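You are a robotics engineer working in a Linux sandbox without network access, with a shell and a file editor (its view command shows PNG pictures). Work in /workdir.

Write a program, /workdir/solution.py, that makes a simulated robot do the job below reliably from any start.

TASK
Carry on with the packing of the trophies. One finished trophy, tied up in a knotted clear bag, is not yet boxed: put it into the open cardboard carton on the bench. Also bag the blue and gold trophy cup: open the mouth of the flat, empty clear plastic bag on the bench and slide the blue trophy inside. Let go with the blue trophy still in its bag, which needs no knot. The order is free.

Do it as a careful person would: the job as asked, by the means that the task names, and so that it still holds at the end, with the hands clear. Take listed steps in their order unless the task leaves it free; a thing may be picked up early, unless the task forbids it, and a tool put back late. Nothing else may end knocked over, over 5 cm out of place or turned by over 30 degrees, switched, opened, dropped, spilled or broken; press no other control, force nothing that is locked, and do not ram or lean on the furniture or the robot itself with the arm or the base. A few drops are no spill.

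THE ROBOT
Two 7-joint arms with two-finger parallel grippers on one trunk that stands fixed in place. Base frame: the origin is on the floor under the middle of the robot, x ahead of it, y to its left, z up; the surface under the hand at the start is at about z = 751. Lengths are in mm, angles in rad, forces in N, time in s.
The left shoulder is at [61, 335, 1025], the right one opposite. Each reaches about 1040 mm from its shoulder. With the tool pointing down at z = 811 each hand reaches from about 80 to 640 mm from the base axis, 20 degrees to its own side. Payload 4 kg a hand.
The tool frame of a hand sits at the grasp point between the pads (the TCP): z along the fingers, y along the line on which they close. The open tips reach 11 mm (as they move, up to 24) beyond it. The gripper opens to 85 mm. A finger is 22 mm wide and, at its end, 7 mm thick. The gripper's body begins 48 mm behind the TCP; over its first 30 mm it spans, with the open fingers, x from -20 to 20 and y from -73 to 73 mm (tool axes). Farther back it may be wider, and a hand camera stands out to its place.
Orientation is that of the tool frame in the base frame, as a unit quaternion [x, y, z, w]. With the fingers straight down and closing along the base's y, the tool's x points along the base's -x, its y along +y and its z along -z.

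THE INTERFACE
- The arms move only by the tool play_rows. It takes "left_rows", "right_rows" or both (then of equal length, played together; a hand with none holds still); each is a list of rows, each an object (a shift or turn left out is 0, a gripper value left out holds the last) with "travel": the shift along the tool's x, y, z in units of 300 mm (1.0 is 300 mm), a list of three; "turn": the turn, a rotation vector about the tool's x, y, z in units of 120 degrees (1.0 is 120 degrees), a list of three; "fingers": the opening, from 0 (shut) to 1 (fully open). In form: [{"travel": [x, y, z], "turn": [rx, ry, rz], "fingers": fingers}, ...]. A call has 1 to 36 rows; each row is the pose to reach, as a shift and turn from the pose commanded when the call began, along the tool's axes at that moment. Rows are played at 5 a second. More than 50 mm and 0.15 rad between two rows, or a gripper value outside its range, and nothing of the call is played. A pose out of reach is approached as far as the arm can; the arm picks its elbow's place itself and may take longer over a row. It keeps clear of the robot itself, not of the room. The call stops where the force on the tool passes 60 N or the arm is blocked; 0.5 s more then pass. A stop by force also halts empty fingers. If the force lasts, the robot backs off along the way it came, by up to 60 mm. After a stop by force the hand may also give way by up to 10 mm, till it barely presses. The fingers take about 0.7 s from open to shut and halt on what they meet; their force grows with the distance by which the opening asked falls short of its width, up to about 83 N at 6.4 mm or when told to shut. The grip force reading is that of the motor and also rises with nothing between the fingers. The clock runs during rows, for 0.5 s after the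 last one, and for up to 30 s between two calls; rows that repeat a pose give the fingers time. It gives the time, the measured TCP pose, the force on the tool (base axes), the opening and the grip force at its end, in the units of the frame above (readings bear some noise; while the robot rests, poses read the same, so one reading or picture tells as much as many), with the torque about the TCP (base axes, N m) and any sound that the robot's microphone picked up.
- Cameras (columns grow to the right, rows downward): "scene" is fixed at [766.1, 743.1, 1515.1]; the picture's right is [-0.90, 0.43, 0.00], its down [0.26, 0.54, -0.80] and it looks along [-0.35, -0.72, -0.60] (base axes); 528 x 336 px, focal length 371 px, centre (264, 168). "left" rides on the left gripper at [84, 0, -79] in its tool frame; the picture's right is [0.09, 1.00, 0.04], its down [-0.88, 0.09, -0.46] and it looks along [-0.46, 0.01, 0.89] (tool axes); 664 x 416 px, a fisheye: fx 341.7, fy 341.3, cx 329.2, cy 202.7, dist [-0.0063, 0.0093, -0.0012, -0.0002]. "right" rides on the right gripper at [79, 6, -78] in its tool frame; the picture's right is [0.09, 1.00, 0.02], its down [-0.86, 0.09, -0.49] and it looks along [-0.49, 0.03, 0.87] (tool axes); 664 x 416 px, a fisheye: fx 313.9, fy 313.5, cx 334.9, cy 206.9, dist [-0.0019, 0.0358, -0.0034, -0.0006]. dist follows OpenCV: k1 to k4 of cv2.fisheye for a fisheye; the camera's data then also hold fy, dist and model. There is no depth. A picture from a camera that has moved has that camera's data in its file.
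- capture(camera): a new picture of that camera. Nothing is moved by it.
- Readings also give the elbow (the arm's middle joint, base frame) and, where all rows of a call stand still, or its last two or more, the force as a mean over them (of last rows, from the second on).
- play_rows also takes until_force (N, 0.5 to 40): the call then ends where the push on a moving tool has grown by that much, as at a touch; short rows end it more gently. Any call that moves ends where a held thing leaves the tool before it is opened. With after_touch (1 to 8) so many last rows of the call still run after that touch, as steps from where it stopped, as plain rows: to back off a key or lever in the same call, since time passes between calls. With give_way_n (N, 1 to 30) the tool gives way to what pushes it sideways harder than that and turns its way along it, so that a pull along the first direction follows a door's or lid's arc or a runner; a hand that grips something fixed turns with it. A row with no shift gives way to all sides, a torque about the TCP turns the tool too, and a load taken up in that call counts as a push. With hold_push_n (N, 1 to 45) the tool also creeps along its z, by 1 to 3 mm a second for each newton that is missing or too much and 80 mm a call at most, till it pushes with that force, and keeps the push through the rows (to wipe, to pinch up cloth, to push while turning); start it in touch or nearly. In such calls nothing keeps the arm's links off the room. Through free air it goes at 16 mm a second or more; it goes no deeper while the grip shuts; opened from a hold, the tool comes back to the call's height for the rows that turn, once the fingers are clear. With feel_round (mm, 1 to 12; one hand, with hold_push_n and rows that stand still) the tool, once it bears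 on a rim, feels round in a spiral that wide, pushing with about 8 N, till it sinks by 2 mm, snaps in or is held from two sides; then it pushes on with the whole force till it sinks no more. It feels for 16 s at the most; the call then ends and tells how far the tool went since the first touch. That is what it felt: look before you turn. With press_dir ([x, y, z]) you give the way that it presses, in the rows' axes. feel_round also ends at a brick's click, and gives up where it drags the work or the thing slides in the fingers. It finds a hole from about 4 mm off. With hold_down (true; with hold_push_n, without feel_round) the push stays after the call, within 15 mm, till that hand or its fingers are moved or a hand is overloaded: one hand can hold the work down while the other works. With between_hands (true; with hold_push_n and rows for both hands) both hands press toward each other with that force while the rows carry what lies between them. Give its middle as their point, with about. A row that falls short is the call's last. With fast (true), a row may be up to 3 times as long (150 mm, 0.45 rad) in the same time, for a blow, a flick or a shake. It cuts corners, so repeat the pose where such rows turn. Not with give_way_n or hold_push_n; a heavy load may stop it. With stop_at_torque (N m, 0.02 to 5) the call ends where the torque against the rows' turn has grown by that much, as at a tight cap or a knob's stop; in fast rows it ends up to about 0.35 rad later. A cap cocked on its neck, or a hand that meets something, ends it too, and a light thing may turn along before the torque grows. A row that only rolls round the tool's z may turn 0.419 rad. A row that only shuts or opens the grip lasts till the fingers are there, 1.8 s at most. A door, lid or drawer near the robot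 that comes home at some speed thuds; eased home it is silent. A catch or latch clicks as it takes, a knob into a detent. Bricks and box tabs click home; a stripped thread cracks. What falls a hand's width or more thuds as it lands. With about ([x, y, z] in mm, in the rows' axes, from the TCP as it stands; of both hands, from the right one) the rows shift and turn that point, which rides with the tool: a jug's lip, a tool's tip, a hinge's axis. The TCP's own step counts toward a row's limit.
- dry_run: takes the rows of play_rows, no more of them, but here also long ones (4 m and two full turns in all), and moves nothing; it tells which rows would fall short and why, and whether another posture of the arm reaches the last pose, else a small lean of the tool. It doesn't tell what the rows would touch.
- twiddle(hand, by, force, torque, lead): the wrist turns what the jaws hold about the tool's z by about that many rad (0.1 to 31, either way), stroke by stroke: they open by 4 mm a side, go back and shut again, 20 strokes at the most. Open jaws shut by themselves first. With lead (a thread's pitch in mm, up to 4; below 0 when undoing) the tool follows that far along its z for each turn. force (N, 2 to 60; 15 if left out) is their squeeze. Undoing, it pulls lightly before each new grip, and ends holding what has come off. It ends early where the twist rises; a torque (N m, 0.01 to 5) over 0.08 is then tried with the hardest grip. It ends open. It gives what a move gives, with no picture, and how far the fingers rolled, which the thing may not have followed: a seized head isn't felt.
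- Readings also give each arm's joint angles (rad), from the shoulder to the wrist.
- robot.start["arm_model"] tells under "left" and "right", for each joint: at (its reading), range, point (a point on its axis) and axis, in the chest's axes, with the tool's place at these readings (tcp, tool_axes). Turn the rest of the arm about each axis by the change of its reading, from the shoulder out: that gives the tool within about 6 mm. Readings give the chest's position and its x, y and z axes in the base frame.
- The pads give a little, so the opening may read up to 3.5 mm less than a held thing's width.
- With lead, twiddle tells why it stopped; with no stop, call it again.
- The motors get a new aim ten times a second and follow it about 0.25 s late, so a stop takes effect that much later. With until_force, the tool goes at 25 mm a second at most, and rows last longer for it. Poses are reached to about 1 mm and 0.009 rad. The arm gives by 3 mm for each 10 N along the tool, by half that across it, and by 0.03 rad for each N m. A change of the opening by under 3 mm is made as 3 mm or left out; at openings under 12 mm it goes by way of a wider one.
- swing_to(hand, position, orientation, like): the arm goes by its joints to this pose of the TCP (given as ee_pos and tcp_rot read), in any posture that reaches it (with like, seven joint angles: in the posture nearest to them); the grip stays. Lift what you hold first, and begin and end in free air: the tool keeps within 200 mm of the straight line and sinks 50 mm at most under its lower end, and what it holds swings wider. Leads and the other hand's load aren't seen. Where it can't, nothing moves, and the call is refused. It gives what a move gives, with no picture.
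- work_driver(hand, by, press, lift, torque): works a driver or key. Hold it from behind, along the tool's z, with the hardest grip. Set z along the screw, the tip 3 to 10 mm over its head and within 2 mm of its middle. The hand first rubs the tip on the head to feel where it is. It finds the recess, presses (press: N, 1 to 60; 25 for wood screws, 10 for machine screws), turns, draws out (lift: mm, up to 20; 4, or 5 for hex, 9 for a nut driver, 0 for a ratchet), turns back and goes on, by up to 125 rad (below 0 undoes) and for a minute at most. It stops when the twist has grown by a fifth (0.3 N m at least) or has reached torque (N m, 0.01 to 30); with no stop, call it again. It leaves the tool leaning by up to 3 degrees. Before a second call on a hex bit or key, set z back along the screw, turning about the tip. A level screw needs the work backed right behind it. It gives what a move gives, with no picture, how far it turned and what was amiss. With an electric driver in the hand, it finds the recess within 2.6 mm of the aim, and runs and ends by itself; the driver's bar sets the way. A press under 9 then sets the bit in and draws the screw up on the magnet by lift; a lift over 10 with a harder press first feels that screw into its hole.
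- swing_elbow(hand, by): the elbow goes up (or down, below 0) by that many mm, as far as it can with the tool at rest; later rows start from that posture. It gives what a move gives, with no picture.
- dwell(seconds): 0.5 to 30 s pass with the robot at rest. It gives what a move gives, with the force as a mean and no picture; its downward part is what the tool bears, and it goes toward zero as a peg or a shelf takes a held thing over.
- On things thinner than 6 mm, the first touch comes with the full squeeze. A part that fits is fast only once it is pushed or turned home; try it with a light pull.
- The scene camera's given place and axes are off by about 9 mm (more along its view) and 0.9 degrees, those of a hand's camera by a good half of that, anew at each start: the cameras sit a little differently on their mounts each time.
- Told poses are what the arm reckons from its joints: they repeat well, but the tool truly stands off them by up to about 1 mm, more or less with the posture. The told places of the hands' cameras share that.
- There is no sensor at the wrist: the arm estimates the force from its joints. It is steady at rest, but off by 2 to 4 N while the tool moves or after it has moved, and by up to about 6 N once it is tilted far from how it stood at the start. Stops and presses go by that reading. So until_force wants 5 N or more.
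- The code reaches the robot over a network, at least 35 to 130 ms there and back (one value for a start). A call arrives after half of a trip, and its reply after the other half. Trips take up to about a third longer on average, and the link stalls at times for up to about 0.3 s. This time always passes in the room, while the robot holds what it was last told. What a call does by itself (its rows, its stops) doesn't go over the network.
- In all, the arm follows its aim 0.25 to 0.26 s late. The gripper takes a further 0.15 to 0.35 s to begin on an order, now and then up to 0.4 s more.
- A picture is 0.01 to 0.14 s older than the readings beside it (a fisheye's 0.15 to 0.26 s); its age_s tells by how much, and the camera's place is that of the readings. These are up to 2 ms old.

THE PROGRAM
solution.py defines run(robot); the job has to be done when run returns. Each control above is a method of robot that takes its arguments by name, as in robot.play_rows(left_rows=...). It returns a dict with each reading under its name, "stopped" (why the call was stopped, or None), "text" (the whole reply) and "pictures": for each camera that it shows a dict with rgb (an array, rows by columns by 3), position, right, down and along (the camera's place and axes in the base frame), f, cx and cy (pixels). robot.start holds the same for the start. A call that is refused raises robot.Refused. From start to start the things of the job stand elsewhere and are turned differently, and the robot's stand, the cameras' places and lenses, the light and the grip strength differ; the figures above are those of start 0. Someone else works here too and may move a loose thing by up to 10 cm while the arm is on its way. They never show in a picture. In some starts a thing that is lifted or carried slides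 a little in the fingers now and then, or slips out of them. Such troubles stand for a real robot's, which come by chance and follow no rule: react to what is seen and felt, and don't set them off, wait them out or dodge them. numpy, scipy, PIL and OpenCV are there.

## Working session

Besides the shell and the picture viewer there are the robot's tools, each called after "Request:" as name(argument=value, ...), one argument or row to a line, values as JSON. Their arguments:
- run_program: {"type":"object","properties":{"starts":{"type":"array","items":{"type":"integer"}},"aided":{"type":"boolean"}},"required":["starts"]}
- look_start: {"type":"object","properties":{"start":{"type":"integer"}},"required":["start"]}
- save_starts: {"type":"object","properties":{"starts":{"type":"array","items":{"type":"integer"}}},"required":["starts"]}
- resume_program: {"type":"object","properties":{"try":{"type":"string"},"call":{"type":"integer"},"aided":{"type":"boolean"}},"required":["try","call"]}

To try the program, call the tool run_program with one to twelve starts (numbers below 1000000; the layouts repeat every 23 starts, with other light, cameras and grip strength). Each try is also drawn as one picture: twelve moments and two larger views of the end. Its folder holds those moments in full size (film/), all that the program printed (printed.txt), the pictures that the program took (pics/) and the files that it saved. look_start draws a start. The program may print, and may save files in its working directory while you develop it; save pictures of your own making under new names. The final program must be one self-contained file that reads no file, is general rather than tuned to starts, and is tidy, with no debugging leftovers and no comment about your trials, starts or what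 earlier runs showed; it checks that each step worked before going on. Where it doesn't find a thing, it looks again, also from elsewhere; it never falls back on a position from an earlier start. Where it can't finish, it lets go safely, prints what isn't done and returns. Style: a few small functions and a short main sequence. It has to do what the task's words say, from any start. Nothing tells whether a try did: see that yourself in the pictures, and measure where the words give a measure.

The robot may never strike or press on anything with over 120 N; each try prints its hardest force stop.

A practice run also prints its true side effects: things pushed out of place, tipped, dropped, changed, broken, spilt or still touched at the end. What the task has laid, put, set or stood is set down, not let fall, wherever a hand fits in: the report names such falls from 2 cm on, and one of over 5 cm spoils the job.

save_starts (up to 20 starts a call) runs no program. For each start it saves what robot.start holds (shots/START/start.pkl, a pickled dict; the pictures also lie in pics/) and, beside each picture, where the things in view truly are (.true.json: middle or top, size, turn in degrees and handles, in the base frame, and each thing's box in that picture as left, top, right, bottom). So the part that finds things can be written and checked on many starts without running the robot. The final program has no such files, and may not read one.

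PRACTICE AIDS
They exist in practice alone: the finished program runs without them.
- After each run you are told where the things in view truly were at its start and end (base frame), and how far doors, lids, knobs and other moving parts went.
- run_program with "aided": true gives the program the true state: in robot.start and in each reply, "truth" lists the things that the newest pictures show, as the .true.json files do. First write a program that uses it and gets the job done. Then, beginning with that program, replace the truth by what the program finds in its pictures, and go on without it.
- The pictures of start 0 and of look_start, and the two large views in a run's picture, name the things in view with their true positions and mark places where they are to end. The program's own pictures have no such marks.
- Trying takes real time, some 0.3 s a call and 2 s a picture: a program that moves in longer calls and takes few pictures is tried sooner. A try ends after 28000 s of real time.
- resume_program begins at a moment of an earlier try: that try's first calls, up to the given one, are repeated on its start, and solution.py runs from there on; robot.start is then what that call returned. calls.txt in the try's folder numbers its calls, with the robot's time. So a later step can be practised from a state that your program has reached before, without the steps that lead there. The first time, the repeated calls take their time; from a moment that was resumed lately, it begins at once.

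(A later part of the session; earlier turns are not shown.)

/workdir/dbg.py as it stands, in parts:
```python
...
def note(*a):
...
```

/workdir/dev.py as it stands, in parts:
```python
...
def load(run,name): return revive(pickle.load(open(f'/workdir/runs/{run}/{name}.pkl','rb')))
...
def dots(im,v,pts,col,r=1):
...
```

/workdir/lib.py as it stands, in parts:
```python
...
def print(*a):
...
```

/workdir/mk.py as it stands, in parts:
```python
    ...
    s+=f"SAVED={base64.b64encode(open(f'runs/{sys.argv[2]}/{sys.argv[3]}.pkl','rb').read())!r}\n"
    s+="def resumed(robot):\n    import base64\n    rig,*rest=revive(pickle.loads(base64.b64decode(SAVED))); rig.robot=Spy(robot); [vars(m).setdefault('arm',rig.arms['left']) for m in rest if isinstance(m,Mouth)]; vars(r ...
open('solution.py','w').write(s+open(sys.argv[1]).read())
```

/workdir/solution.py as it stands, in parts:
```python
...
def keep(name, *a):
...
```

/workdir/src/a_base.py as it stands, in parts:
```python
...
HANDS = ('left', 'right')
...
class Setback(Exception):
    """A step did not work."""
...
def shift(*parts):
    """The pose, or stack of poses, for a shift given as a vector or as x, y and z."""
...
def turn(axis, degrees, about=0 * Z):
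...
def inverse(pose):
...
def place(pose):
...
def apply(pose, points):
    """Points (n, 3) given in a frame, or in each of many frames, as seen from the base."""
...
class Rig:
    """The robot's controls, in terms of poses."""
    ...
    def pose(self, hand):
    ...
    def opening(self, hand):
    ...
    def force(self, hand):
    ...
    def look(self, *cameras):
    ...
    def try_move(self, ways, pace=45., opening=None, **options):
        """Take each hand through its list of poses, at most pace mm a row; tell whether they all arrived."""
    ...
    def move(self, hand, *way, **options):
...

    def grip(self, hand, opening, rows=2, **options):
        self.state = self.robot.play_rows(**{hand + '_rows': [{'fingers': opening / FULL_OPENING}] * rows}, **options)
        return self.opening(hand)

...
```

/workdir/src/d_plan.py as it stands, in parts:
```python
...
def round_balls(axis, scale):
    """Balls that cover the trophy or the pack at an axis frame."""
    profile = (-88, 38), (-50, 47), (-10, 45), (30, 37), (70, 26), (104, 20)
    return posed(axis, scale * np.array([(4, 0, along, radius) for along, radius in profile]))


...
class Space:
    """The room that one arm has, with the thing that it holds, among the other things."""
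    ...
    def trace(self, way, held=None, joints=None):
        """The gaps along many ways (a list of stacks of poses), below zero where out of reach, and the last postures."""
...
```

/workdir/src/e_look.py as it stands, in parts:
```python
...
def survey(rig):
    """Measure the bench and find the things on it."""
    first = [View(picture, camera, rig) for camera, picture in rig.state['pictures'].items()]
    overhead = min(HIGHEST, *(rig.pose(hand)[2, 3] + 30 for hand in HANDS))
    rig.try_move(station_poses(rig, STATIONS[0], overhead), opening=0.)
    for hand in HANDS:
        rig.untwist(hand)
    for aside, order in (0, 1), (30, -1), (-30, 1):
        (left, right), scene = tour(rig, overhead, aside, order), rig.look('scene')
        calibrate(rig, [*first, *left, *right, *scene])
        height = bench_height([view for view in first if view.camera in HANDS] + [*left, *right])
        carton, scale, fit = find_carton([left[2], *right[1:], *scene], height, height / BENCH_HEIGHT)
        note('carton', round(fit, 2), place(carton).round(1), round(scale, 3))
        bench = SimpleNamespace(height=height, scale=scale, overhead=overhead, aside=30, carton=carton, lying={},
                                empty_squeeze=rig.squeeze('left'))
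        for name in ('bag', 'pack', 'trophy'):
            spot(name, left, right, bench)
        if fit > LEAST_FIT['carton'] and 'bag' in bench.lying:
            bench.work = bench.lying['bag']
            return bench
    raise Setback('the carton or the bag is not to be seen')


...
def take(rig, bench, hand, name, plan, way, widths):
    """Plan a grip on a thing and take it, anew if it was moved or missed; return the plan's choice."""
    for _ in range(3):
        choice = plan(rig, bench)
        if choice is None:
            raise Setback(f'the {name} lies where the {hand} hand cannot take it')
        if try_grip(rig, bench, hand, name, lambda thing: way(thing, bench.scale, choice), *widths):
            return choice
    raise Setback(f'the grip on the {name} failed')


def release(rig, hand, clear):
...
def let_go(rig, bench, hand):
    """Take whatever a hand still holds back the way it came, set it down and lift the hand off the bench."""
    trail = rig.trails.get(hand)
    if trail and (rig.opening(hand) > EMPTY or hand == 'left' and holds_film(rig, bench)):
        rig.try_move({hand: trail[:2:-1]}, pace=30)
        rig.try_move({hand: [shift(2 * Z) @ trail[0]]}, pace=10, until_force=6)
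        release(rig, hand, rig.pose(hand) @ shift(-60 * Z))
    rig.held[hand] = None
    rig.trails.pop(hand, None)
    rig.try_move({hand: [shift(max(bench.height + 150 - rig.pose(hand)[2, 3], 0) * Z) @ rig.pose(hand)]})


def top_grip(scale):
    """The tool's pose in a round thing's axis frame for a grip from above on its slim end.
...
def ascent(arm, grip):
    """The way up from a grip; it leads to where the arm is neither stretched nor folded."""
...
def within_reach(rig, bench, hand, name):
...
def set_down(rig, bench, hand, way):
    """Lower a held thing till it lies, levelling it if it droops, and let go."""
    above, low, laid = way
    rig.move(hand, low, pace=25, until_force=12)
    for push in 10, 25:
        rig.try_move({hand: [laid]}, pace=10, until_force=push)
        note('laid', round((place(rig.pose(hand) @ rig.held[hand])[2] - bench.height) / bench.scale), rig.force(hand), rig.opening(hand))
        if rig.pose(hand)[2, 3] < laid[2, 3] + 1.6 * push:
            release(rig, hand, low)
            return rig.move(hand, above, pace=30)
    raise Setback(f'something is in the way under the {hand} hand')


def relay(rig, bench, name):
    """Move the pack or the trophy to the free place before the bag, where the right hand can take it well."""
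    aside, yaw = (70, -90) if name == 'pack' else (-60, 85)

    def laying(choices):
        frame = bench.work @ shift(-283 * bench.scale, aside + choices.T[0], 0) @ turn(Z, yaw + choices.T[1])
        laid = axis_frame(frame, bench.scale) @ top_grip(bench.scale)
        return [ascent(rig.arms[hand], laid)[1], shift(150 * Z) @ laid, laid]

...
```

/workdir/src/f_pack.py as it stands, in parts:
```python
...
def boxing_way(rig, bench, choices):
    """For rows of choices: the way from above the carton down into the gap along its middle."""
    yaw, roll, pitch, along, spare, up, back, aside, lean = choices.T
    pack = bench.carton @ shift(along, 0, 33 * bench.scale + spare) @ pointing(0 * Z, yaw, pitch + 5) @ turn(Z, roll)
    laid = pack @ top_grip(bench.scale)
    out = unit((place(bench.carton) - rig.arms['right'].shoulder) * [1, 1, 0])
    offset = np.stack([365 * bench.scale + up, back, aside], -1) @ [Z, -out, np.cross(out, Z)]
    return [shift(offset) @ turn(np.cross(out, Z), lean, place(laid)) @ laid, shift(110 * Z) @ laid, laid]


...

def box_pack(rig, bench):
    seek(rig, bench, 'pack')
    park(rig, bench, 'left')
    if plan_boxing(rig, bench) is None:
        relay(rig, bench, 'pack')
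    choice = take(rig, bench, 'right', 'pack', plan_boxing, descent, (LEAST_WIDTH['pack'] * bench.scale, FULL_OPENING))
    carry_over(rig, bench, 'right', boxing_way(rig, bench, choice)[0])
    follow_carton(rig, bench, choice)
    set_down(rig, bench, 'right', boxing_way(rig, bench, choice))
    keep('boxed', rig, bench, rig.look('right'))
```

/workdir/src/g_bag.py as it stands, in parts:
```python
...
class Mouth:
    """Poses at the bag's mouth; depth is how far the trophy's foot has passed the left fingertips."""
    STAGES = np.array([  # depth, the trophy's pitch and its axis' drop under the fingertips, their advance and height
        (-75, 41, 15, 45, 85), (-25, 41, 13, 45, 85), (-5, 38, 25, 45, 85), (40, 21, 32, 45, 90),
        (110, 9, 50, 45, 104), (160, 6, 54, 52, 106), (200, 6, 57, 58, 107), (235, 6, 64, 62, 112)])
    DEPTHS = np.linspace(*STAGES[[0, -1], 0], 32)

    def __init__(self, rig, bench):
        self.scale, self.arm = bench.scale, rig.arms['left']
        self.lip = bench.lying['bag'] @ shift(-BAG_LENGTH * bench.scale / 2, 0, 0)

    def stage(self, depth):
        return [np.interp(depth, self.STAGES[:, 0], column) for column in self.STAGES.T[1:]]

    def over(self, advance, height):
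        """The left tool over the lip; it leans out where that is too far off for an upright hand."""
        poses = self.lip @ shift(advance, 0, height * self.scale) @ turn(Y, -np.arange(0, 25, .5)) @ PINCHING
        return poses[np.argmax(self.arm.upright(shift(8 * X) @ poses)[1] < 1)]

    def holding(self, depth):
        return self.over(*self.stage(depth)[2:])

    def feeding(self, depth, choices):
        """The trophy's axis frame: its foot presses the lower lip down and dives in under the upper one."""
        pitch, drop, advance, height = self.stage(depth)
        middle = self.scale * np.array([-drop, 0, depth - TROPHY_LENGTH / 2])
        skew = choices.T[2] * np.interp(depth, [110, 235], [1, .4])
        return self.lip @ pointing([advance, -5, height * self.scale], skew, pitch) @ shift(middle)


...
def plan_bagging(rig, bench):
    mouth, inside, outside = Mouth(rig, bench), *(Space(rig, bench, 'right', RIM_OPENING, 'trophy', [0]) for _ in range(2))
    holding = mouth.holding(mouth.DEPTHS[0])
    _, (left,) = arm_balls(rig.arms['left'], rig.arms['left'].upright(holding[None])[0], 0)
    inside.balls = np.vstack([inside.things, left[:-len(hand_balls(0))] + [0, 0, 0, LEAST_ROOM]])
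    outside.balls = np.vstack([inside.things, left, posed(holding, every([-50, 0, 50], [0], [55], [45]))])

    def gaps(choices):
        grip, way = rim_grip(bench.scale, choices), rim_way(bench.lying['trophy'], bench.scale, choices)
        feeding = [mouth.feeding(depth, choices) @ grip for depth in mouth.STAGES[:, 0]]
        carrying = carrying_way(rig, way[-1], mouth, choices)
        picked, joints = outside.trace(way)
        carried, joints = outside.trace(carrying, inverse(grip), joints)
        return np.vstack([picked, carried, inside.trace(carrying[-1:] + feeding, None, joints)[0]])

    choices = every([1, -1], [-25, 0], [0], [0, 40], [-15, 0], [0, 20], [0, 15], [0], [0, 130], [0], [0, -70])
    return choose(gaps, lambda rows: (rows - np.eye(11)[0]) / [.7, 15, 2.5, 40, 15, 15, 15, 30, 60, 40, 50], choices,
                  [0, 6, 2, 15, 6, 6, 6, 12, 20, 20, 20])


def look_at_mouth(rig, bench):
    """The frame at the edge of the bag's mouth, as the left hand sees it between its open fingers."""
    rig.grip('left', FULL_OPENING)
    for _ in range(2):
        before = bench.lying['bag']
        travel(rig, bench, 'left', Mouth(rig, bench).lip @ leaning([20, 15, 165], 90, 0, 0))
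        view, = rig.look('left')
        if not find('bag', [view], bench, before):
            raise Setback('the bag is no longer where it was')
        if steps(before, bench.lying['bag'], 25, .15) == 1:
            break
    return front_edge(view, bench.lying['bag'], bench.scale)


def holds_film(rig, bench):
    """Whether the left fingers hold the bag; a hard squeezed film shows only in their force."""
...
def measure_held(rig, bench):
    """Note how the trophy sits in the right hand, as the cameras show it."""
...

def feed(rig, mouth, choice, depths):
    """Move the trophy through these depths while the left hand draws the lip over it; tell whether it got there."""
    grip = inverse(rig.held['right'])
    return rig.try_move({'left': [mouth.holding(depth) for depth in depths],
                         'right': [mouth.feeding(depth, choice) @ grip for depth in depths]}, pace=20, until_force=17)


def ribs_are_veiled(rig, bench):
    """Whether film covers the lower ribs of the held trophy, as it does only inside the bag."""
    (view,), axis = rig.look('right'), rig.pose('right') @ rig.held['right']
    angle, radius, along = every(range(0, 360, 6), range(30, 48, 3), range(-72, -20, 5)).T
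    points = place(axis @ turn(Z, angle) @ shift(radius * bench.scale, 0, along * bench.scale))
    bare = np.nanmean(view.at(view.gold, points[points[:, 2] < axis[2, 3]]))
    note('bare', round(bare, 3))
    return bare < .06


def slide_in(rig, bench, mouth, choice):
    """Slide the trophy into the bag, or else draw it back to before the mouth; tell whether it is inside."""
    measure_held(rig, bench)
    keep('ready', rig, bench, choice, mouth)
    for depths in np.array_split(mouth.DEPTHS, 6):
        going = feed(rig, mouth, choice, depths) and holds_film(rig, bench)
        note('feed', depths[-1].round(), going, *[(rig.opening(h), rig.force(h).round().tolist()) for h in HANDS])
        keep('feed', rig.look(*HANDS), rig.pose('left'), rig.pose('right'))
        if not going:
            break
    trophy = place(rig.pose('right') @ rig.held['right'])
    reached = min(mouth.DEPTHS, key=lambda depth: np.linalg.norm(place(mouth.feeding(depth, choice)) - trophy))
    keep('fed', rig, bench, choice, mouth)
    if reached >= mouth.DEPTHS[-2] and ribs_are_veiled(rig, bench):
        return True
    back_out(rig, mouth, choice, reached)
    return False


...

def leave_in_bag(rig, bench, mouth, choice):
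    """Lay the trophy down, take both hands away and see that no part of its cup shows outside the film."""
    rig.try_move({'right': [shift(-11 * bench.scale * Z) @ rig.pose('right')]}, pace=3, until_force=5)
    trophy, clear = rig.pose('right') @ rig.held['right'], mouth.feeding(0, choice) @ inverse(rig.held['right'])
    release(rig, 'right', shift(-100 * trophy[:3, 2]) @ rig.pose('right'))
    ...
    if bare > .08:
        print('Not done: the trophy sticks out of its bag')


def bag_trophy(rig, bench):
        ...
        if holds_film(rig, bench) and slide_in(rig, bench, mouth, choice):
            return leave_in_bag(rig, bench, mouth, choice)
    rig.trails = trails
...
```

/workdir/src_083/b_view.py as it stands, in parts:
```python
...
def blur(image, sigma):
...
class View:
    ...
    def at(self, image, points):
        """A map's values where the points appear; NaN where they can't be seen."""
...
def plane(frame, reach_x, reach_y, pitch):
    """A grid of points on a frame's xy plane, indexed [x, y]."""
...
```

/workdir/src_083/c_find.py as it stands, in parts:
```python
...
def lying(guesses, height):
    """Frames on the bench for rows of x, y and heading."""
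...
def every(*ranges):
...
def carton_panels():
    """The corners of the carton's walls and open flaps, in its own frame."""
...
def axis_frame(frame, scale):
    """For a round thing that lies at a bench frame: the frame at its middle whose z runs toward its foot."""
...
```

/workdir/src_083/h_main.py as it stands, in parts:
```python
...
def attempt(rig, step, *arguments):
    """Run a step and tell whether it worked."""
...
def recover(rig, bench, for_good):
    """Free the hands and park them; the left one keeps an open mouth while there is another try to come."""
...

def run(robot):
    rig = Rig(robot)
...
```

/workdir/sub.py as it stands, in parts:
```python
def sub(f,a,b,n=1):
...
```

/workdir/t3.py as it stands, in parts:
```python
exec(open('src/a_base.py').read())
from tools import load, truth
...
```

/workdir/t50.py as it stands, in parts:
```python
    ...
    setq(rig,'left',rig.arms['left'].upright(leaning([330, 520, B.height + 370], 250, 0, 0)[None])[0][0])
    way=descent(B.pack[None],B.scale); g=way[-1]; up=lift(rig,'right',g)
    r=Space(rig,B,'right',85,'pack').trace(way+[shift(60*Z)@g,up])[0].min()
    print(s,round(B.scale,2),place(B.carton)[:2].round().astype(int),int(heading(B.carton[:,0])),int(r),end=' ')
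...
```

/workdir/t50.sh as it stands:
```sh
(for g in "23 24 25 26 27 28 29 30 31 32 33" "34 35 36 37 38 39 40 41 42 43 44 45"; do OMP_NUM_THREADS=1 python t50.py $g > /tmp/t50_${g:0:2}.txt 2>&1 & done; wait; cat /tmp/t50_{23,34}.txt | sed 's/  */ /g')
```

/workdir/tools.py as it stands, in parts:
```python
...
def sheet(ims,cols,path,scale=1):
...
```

```bash
cd /workdir && cat > lb.sh <<'E'
for d in runs/$1*; do echo "== $d"; grep -E "choice|held|carton|SHORT|STOP|laid|SETB" $d/log.txt | cut -d' ' -f2- | sed 's/  */ /g; s/\. / /g; s/the force on the tool changed by as much as//; s/play_rows//' | cut -c1-130 | awk '/^choice/{c=$0;next}{if(c)print c; c=""; print}' | tr '\n' ';'; echo; done
E
bash lb.sh 088; python pv.py .55 4 0 088_start102:above1,boxed1:r 088_start104:above1,boxed1:r 088_start106:above1,boxed1:r 088_start96:above1,boxed1:r 088_start44:above1,boxed1:r  088_start102:above1:s 088_start44:above1:s
```

```text
== runs/088_start102
carton 0.4 [ 852.4 -437.5 864.6] 1.137;choice [0 0.] [30 30 30 30 30 30 30 30 30 30 30 30 30 30 30 30 30 30 30.];held 56.4 43.1;laid 26 [-2.2 0.3 8.3] 55.9;choice [181 9 13 -6 8 -26 4 -36 32.] [24 30 30 30 30 25 19 24 20 20 20 12.];held 59.7 41.9;carton again 0.3 [-2 1 0.];STOP call 79  row 10 (right hand):  [1.0, -1.6, -0.5] [0.2, 0.2, 1.1];laid 71 [0.2 0.2 1.1] 49.1;STOP call 80  row 4 (right hand):  [0.4, -1.1, -2.7] [-0.1, 0.3, -0.8];laid 70 [-0.1 0.3 -0.8] 49.1;
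== runs/088_start104
carton 0.42 [ 790.9 -456.8 742 ] 0.973;choice [180 -3 2 -1 1 -2 45 -3 9.] [30 30 30 30 30 30 23 18 18 18 18.];held 48.0 86.9;carton again 0.25 [-0 1 0.];STOP call 52  row 11 (right hand):  [-1.6, -0.7, -0.9] [-0.1, -0.7, 1.8];laid 40 [-0.1 -0.7 1.8] 45.1;
== runs/088_start106
carton 0.45 [ 903 -525 854.6] 1.123;choice [176 -33 -1 -5 12 -13 23 16 25.] [27 30 30 30 30 30 30 27 16 16 16 16.];held 56.7 77.7;carton again 0.31 [3 0 0.];laid 44 [2.3 0.6 2.9] 56.7;
== runs/088_start44
carton 0.41 [ 797.3 -477.5 868 ] 1.132;choice [ -1 -15 -2 11 20 -7 3 23 34.] [30 30 30 30 30 30 30 22 11 11 11 8.];held 61.6 19.0;carton again 0.28 [ 3 -3 0.];laid 48 [ 1.8 0 -0.1] 60.1;
== runs/088_start96
carton 0.47 [ 934.1 -489.1 833.9] 1.095;choice [0 0.] [30 30 30 30 30 30 30 30 30 30 30 30 30 30 30 30 30 30 30 30 30.];held 56.0 30.3;laid 25 [ 0.2 -0.4 7.8] 56.0;choice [ -6 36 1 2 17 2 86 -12 21.] [30 30 30 30 30 30 30 26 20 20 20 9.];held 56.5 30.6;carton again 0.36 [-1 3 0.];laid 47 [ 0.3 0 -0.7] 55.2;
```

View /workdir/v/s.png

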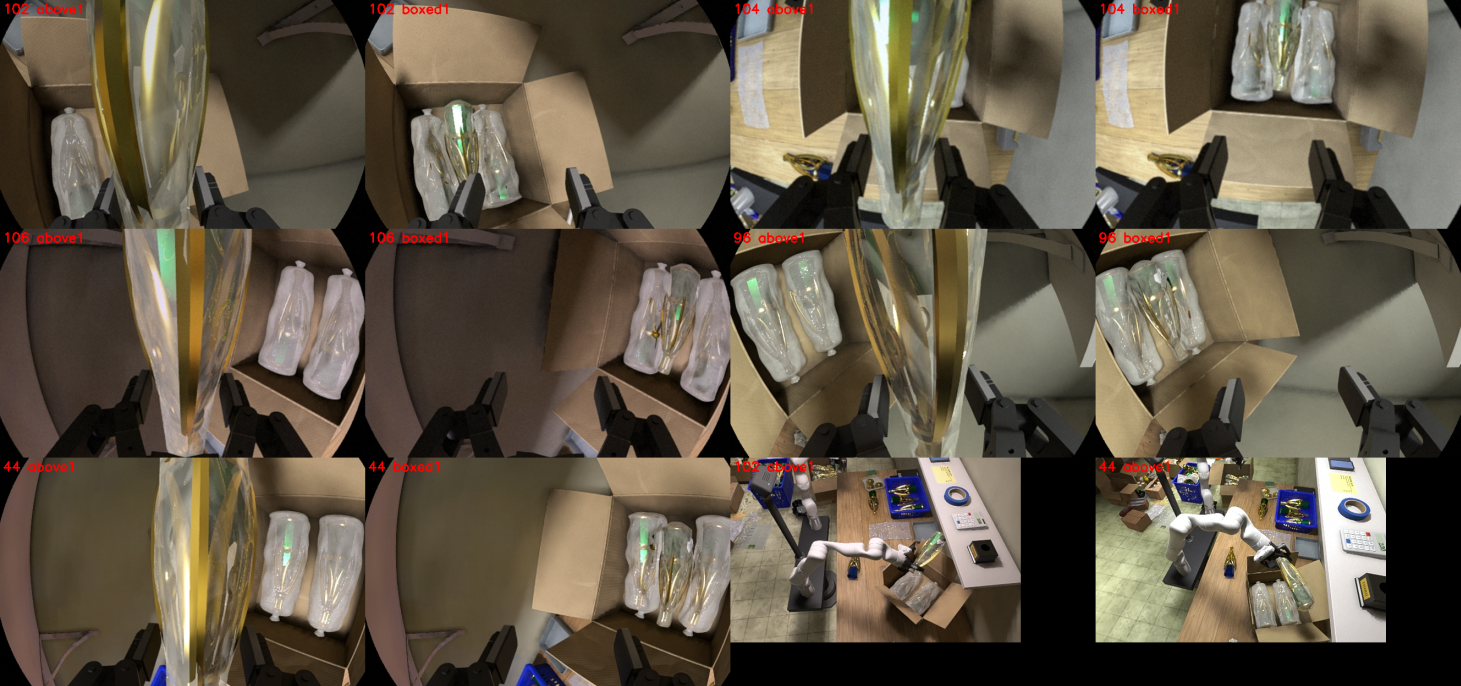

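```bash
cd /workdir && grep -h kept runs/088_start102/log.txt; cat > t54.py <<'E'
from dev import *
ims=[]
for n in ('above1','boxed1'):
    rig,B,vs=load('088_start102',n); v=vs[0]; im=v.rgb.copy()
    for P in carton_panels():
        for a,b in zip(P,np.roll(P,1,0)): dots(im,v,apply(B.carton,np.linspace(a,b,14)*B.scale),(255,0,0))
    ims.append(im[:300,:500])
sheet(ims,2,'v/s.png',1.2)
E
python t54.py
```

```text
46 kept state 1 at call 19
233 kept above 1 at call 77
345 kept boxed 1 at call 85
```

View /workdir/v/s.png

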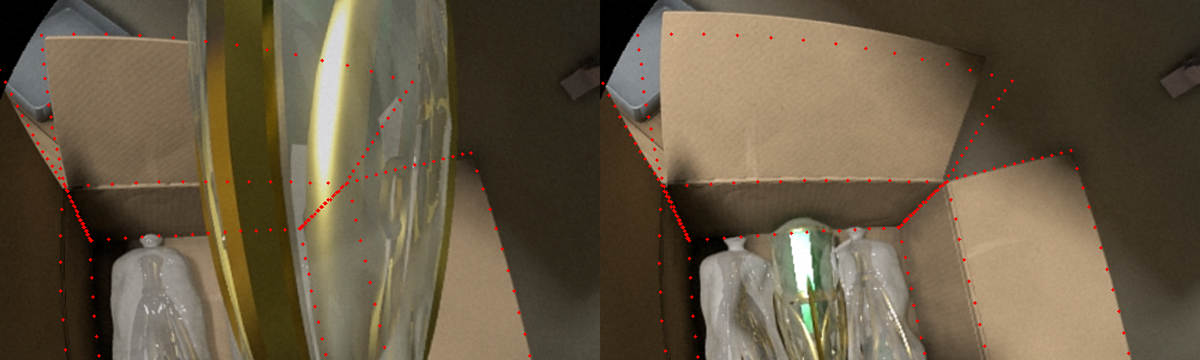

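```bash
cd /workdir && python - <<'E'
from sub import sub
sub('src/d_plan.py',"(-88, 38), (-50, 47), (-10, 45), (30, 37), (70, 26), (104, 20)","(-95, 43), (-50, 47), (-10, 45), (30, 37), (70, 26), (98, 20)")
sub('src/f_pack.py',"    laid = pack @ top_grip(bench.scale)","    laid = pack @ shift(10 * bench.scale * Z) @ top_grip(bench.scale)")
f='src/e_look.py'
s=open(f).read()
a,b=s.index('    rig.move(hand, low, pace=25, until_force=12)'),s.index('def relay')
s=s[:a]+'''    rig.move(hand, low, pace=25, until_force=10)
    rig.move(hand, shift(45 * Z) @ laid, pace=12, until_force=14)
    rig.try_move({hand: [laid]}, pace=4, until_force=6)
    note('laid', round((place(rig.pose(hand) @ rig.held[hand])[2] - bench.height) / bench.scale), rig.force(hand), rig.opening(hand))
    release(rig, hand, low)
    rig.move(hand, above, pace=30)


'''+s[b:]
open(f,'w').write(s)
s=open('t50.py').read()
s=s.replace("up=lift(rig,'right',g)","up=ascent(rig.arms['right'],g)[1]").replace("r=Space(rig,B,'right',85,'pack').trace(way+[shift(60*Z)@g,up])[0].min()","r=30*within_reach(rig,B,'right','pack')\n    if not r: B.lying['pack']=axis_frame(B.bag@shift(-283*B.scale,70,0)@turn(Z,-90),B.scale); up=ascent(rig.arms['right'],B.lying['pack'][None]@top_grip(B.scale))[1]")
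s=''.join(l for l in s.splitlines(True) if 'if r<8' not in l)
open('t50.py','w').write(s)
E
bash t50.sh
```

```text
23 1.0 [ 707 -303] -82 30 [182 -4 3 0 1 -1 27 -2 9] 16 7 11 16:carton/35 route 3 45 117 headup 8
24 1.13 [ 770 -506] -12 0 [179 -6 0 0 2 -21 29 27 26] 17 7 12 17:carton/35 route 3 23 104 headup 49
25 1.13 [ 750 -304] -7 0 [179 -7 1 0 -1 -15 7 3 18] 18 8 12 18:carton/30 route 3 32 104 headup 38
26 1.11 [ 715 -433] 90 30 [178 5 -3 0 1 17 -11 5 33] 17 8 12 17:carton/30 route 3 45 105 headup 16
27 1.1 [ 933 -489] -112 0 [ -3 35 -1 7 13 4 70 -42 15] 9 11 12 9:carton/9 route 3 39 107 headup 21
28 1.1 [ 690 -402] -4 30 [180 1 1 0 0 -4 15 8 12] 17 8 12 17:carton/35 route 3 30 107 headup 14
29 1.11 [ 861 -571] -40 0 [171 -33 -3 1 6 -13 53 20 22] 18 8 12 18:carton/30 route 3 24 106 headup 30
30 1.13 [ 579 -649] -87 30 [179 -7 0 0 0 -3 -3 9 13] 18 8 12 18:carton/30 route 3 54 104 headup 12
31 1.13 [ 744 -276] -174 30 [ 1 -6 1 0 0 -10 7 -2 19] 18 8 12 18:carton/35 route 3 31 104 headup 22
32 0.99 [ 686 -466] 133 30 [178 11 2 0 1 -4 9 9 32] 15 7 11 15:carton/35 route 3 34 107 headup 3
33 1.14 [ 853 -438] 43 0 [190 14 7 -9 8 -13 22 -54 26] 8 11 12 8:carton/8 route 3 28 103 headup 21
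34 1.09 [ 737 -485] 83 30 [181 11 0 0 1 0 24 -5 21] 17 8 12 17:carton/35 route 3 46 108 headup 16
35 0.98 [ 790 -459] 4 30 [183 1 5 0 0 -2 23 18 9] 16 7 11 16:carton/35 route 3 28 120 headup 15
36 0.99 [ 753 -451] -131 30 [ -2 2 3 0 1 3 50 -31 13] 16 7 11 16:carton/35 route 3 30 119 headup 43
37 1.13 [ 905 -525] -77 0 [179 -32 -1 -1 13 -8 44 -15 24] 16 8 12 16:carton/35 lim[4] route 3 30 95 headup 13
38 1.13 [ 815 -635] 8 30 [182 16 5 1 7 -42 12 9 29] 18 8 11 18:carton/30 route 3 27 104 headup 31
39 1.1 [ 716 -594] -4 30 [179 3 0 0 0 -10 31 18 16] 17 7 12 17:carton/35 route 3 31 107 headup 17
40 0.99 [ 713 -566] -31 30 [181 2 4 0 1 1 54 16 4] 16 7 11 16:carton/35 route 3 33 118 headup 35
41 0.99 [ 625 -322] -8 30 [179 5 4 0 0 -1 23 -18 1] 16 7 11 16:carton/35 route 3 49 119 headup 17
42 1.13 [ 704 -476] 115 30 [ 0 -11 0 0 0 -8 -5 19 16] 18 8 12 18:carton/30 route 3 40 104 headup 29
43 1.01 [ 790 -499] -179 30 [-6 2 2 0 0 -4 11 35 11] 16 7 11 16:carton/35 route 3 28 117 headup 14
44 1.14 [ 797 -478] 110 0 [ 1 -14 -1 8 20 -2 18 45 29] 8 11 12 8:carton/9 route 3 35 103 headup 34
45 0.98 [ 727 -341] -3 30 [181 1 5 1 1 2 42 -12 -1] 16 7 11 16:carton/35 route 3 39 120 headup 35
```

```bash
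cd /workdir && cat > t55.py <<'E'
from dev import *
for d in sorted(glob.glob('runs/08[048]*/boxed1.pkl')):
    r=d.split('/')[1]; rig,B,(v,)=load(r,'boxed1'); k=B.scale
    P=plane(B.carton@shift(45*k*Z),70*k,12*k,3); F=plane(B.carton@shift(0,0,0)@turn(Y,90)@shift(-90*k,0,140*k),30,60,3)
    out=[np.nanmean(v.at(m,p)) for p in (P,F) for m in (v.greenness,v.gold,np.abs(v.light-blur(v.light,3)))]
    print(r,np.round(out,2),round(np.isnan(v.at(v.gold,P)).mean(),2))
for d in sorted(glob.glob('runs/0[678]*/ready1.pkl')):
    r=d.split('/')[1]; o=[]
    try: rig,B,c,m=load(r,'ready1')
    except Exception as e: continue
    for n in (4,5,6):
        if not os.path.exists(f'runs/{r}/feed{n}.pkl'): continue
        vs,L,R=load(r,f'feed{n}'); axis=R@rig.held['right']; v=vs[1]
        for lo in (-72,-55):
            angle, radius, along = every(range(0, 360, 6), range(30, 48, 3), range(lo, -20, 5)).T
            pts = place(axis @ turn(Z, angle) @ shift(radius * B.scale, 0, along * B.scale))
            o.append(int(100*np.nan_to_num(np.nanmean(v.at(v.gold, pts[pts[:, 2] < axis[2, 3]])))))
    print(r.replace('_start',':'),*o,end='; ')
E
python t55.py 2>&1 | grep -v -i warn
```

```text
  out=[np.nanmean(v.at(m,p)) for p in (P,F) for m in (v.greenness,v.gold,np.abs(v.light-blur(v.light,3)))]
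080_start101 [0.07 0.2  0.09  nan  nan  nan] 0.04
080_start110 [0.12 0.19 0.13  nan  nan  nan] 0.0
080_start111 [ 0.03  0.14  0.12 -0.12  0.26  0.02] 0.08
080_start114 [ 0.13  0.17  0.21 -0.02  0.    0.01] 0.0
084_start110 [0.18 0.2  0.14  nan  nan  nan] 0.0
084_start92 [0.09 0.18 0.13  nan  nan  nan] 0.0
084_start99 [0.11 0.17 0.13  nan  nan  nan] 0.0
088_start102 [0.19 0.3  0.18 0.01 0.   0.03] 0.43
088_start104 [0.15 0.19 0.13  nan  nan  nan] 0.0
088_start106 [ 0.13  0.2   0.13 -0.01  0.    0.02] 0.0
088_start44 [ 0.07  0.16  0.14 -0.13  0.88  0.02] 0.0
088_start96 [ 0.07  0.07  0.09 -0.05  0.    0.01] 0.0
066:24 33 36 35 37; 066:29 23 23 24 25 0 0; 066:32 18 18 11 12 1 0; 066:33 38 41 33 35 31 34; 068:24 26 29 20 21 0 0; 068:29 21 22 21 22 16 15; 068:33 33 35 22 22 0 0; 068:34 27 28 24 25 0 0; 068:36 25 29 15 17 0 0; 068:37 34 36 31 33 29 31; 068:38 21 20 1 1 0 0; 068:39 16 16 0 0 0 0; 070:23 15 17 14 16; 070:25 17 18 0 0 0 0; 070:26 16 18 0 0 0 0; 070:27 24 26 22 23 21 23; 070:28 26 28 19 19 0 0; 070:30 25 26 10 10 0 0; 070:31 21 22 13 12 0 0; 070:40 25 28 13 14 0 0; 070:41 29 31 21 21; 070:42; 070:43 17 20 11 10 0 0; 070:44 18 19 0 0 0 0; 079:27; 080:101 23 25 17 19 9 7; 080:102 19 20 8 8 0 0; 080:104 6 8 4 5 0 0; 080:106 33 34 18 18 0 0; 080:110 22 24 8 9 0 0; 080:111 15 16 8 8 0 0; 080:114 30 31 26 26 0 0; 080:92 32 34 23 26 14 12; 080:96 15 17 8 8 0 0; 080:99 21 21 0 0 0 0; 
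```

```bash
cd /workdir && grep -a -E "feed|bare|hand|STOP|SHORT" runs/080_start92/log.txt | tail -17 | cut -d' ' -f2- | sed 's/\.0//g' | cut -c1-90 | tr '\n' ';'; python pv.py .68 6 1 080_start92:feed4,feed5,feed6,feed10,feed11,feed12:l 080_start92:feed4,feed5,feed6,feed10,feed11,feed12:r 080_start101:feed4,feed5,feed10:lr
```

```text
SETBACK the right arm was stopped (stopped (right hand): the held thing left the tool; the;in hand [ 3.6  0.6  7.2  0.1 -0.7] 0.29 foot [[1. 0. 7.]];feed -25 True (1.3, [-0, -2, 2]) (3.5, [0, -2, 3]);feed 35 True (1.3, [2, -1, -0]) (3.5, [1, -1, 6]);feed 85 True (1.3, [1, -1, -0]) (3.5, [0, -0, 4]);feed 135 True (1.3, [0, -2, -1]) (3.5, [0, -0, 5]);STOP call 174 play_rows row 4 (right hand): the force on the tool changed by as much as  [;feed 185 False (1.3, [-0, -1, 1]) (3.5, [1, -2, 5]);in hand [ 1.7  1.4  2.1 -0.1  1.3] 0.25 foot [[7. 2. 2.]];feed -25 True (1.3, [1, -1, -0]) (3.5, [0, -0, 3]);feed 35 True (1.3, [0, 1, -0]) (3.5, [-0, -1, 5]);feed 85 True (1.3, [1, -1, 1]) (3.5, [2, -1, 5]);feed 135 True (1.3, [2, -0, 2]) (3.5, [2, -1, 5]);feed 185 True (1.3, [2, -3, -3]) (3.5, [0, 2, 8]);feed 235 True (1.3, [7, -3, -4]) (3.5, [-3, 0, 10]);bare 0;end bare 021;
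```

View /workdir/v/s.png

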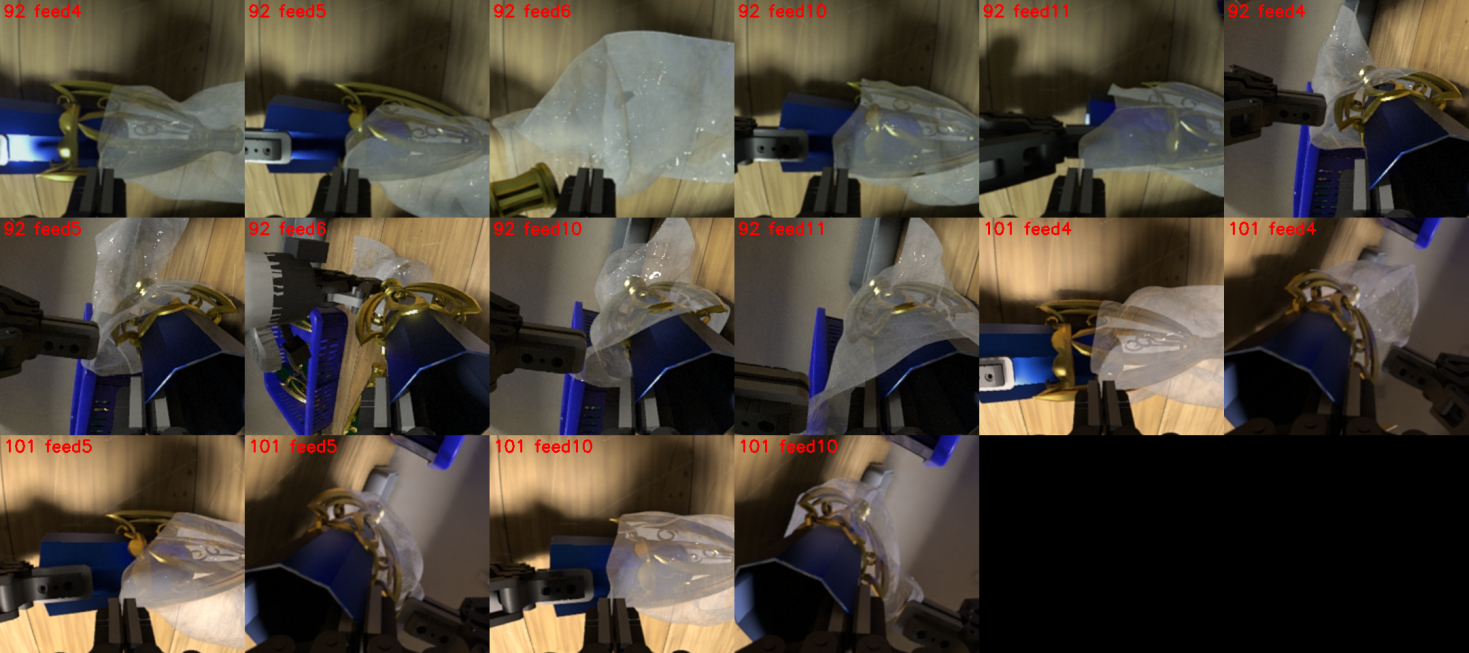

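```bash
cd /workdir && python - <<'E'
from sub import sub
f='src/g_bag.py'
s=open(f).read()
a,b=s.index('def feed('),s.index('def ribs_are_veiled')
s=s[:a]+'''def depth_reached(rig, mouth, choice):
    trophy = place(rig.pose('right') @ rig.held['right'])
    return min(range(mouth.OUT, mouth.IN + 1, 5), key=lambda depth: np.linalg.norm(place(mouth.feeding(depth, choice)) - trophy))


def feed(rig, mouth, choice, goal, pace=20, force=17):
    """Move the trophy to a depth while the left hand draws the lip along; tell whether it got there."""
    now, grip = depth_reached(rig, mouth, choice), inverse(rig.held['right'])
    depths = np.linspace(now, goal, abs(goal - now) // 10 + 2)[1:]
    return rig.try_move({'left': [mouth.holding(depth) for depth in depths],
                         'right': [mouth.feeding(depth, choice) @ grip for depth in depths]}, pace, until_force=force)


'''+s[b:]
a,b=s.index('def slide_in('),s.index('def leave_in_bag')
s=s[:a]+'''def push_in(rig, bench, mouth, choice):
    """Feed the trophy in, in short strokes, as long as the lip is held; tell whether it went all the way."""
    for goal in range(mouth.IN, depth_reached(rig, mouth, choice), -50)[::-1]:
        going = holds_film(rig, bench) and feed(rig, mouth, choice, goal)
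        note('feed', goal, going, *[(rig.opening(h), rig.force(h).round().tolist()) for h in HANDS])
        if not going:
            return False
    return True


def slide_in(rig, bench, mouth, choice):
    """Slide the trophy into the bag and tell whether it is to stay there.

    If the lip snags on a rib, the trophy is drawn out again. Once the ribs are inside, their tips would hook the bag.
    """
    measure_held(rig, bench)
    keep('ready', rig, bench, choice, mouth)
    for pull in 8, 11, 14:
        arrived = push_in(rig, bench, mouth, choice)
        keep('feed', rig.look(*HANDS), rig.pose('left'), rig.pose('right'))
        if not ribs_are_veiled(rig, bench):
            unhooked = min(depth_reached(rig, mouth, choice), 140)
            if feed(rig, mouth, choice, unhooked, 3, pull) and feed(rig, mouth, choice, mouth.OUT):
                return False
        elif arrived or not holds_film(rig, bench):
            break
    return True


'''+s[b:]
s=s.replace("    DEPTHS = np.linspace(*STAGES[[0, -1], 0], 32)","    OUT, IN = STAGES[[0, -1], 0]").replace("outh.DEPTHS[0]","outh.OUT")
open(f,'w').write(s)
sub(f,"    for _ in range(2):\n        rig.trails = {hand","    for _ in range(3):\n        rig.trails = {hand")
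sub(f,'''            return leave_in_bag(rig, bench, mouth, choice)''','''            bench.put_away.add('trophy')
            return leave_in_bag(rig, bench, mouth, choice)''')
sub(f,"        print('Not done: the trophy sticks out of its bag')","        raise Setback('the trophy sticks out of its bag')")
f='src/e_look.py'
sub(f,"                                empty_squeeze=","                                put_away=set(), empty_squeeze=")
sub(f,'''        rig.try_move({hand: trail[:2:-1]}, pace=30)
        rig.try_move({hand: [shift(2 * Z) @ trail[0]]}, pace=10, until_force=6)
''','''        rig.retrace(hand)
        spot = trail[0] if len(trail) <= 3 else shift((trail[0] - rig.pose(hand))[2, 3] * Z) @ rig.pose(hand)
        rig.try_move({hand: [shift(2 * Z) @ spot]}, pace=10, until_force=8)
''')
f='src/a_base.py'
sub(f,"    def grip(self, hand,",'''    def retrace(self, hand):
        """Go back along the trail to near its beginning, unless something keeps holding the hand back."""
        trail = self.trails.pop(hand)
        for force in 12, 16, 20:
            if len(trail) > 3:
                arrived = self.try_move({hand: trail[:2:-1]}, pace=30, until_force=force)
                nearest = np.linalg.norm(place(np.array(trail) - self.pose(hand)), axis=1).argmin()
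                del trail[3 if arrived else max(nearest, 3):]
        self.trails[hand] = trail

    def grip(self, hand,''')
f='src/f_pack.py'
sub(f,"    keep('boxed', rig, bench, rig.look('right'))\n","""    bench.put_away.add('pack')
    if not gap_is_filled(rig, bench):
        raise Setback('the pack is not to be seen in the carton')
""")
sub(f,"def box_pack(",'''def gap_is_filled(rig, bench):
    """Whether the middle of the carton shows the glints of a pack rather than plain card."""
    view, = rig.look('right')
    keep('boxed', rig, bench, [view])
    middle = plane(bench.carton @ shift(45 * bench.scale * Z), 70 * bench.scale, 12 * bench.scale, 3)
    note('glints', round(np.nanmean(view.at(np.abs(view.light - blur(view.light, 3)), middle)), 3))
    return np.nanmean(view.at(np.abs(view.light - blur(view.light, 3)), middle)) > .05


def box_pack(''')
f='src/h_main.py'
s=open(f).read()
s=s[:s.index('def run(')]+'''def put_away(rig, bench, name, step):
    """Try a step up to three times, but not again once its thing has been let go where it belongs."""
    for tries_left in 2, 1, 0:
        if attempt(rig, step, bench):
            return True
        recover(rig, bench, for_good=name in bench.put_away or not tries_left)
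        if name in bench.put_away:
            break
    return False


def run(robot):
    rig = Rig(robot)
    try:
        bench = survey(rig)
    except (Setback, robot.Refused) as trouble:
        print('Not done: the pack is not boxed and the trophy is not bagged;', trouble)
        return
    if not put_away(rig, bench, 'pack', box_pack):
        print('Not done: the pack is not boxed')
    if not put_away(rig, bench, 'trophy', bag_trophy):
        print('Not done: the trophy is not bagged')
'''
open(f,'w').write(s)
E
grep -n DEPTHS src/*.py; sed -i "s/vars(rest\[0\]).setdefault('empty_squeeze',75);/vars(rest[0]).setdefault('empty_squeeze',75); vars(rest[0]).setdefault('put_away',set());/" mk.py; python mk.py e0.py && python -m pyflakes solution.py 2>&1 | head; python -c "import runpy; runpy.run_path('solution.py')"; cp -r src src_089
```

```text
python3.13: No module named pyflakes
```

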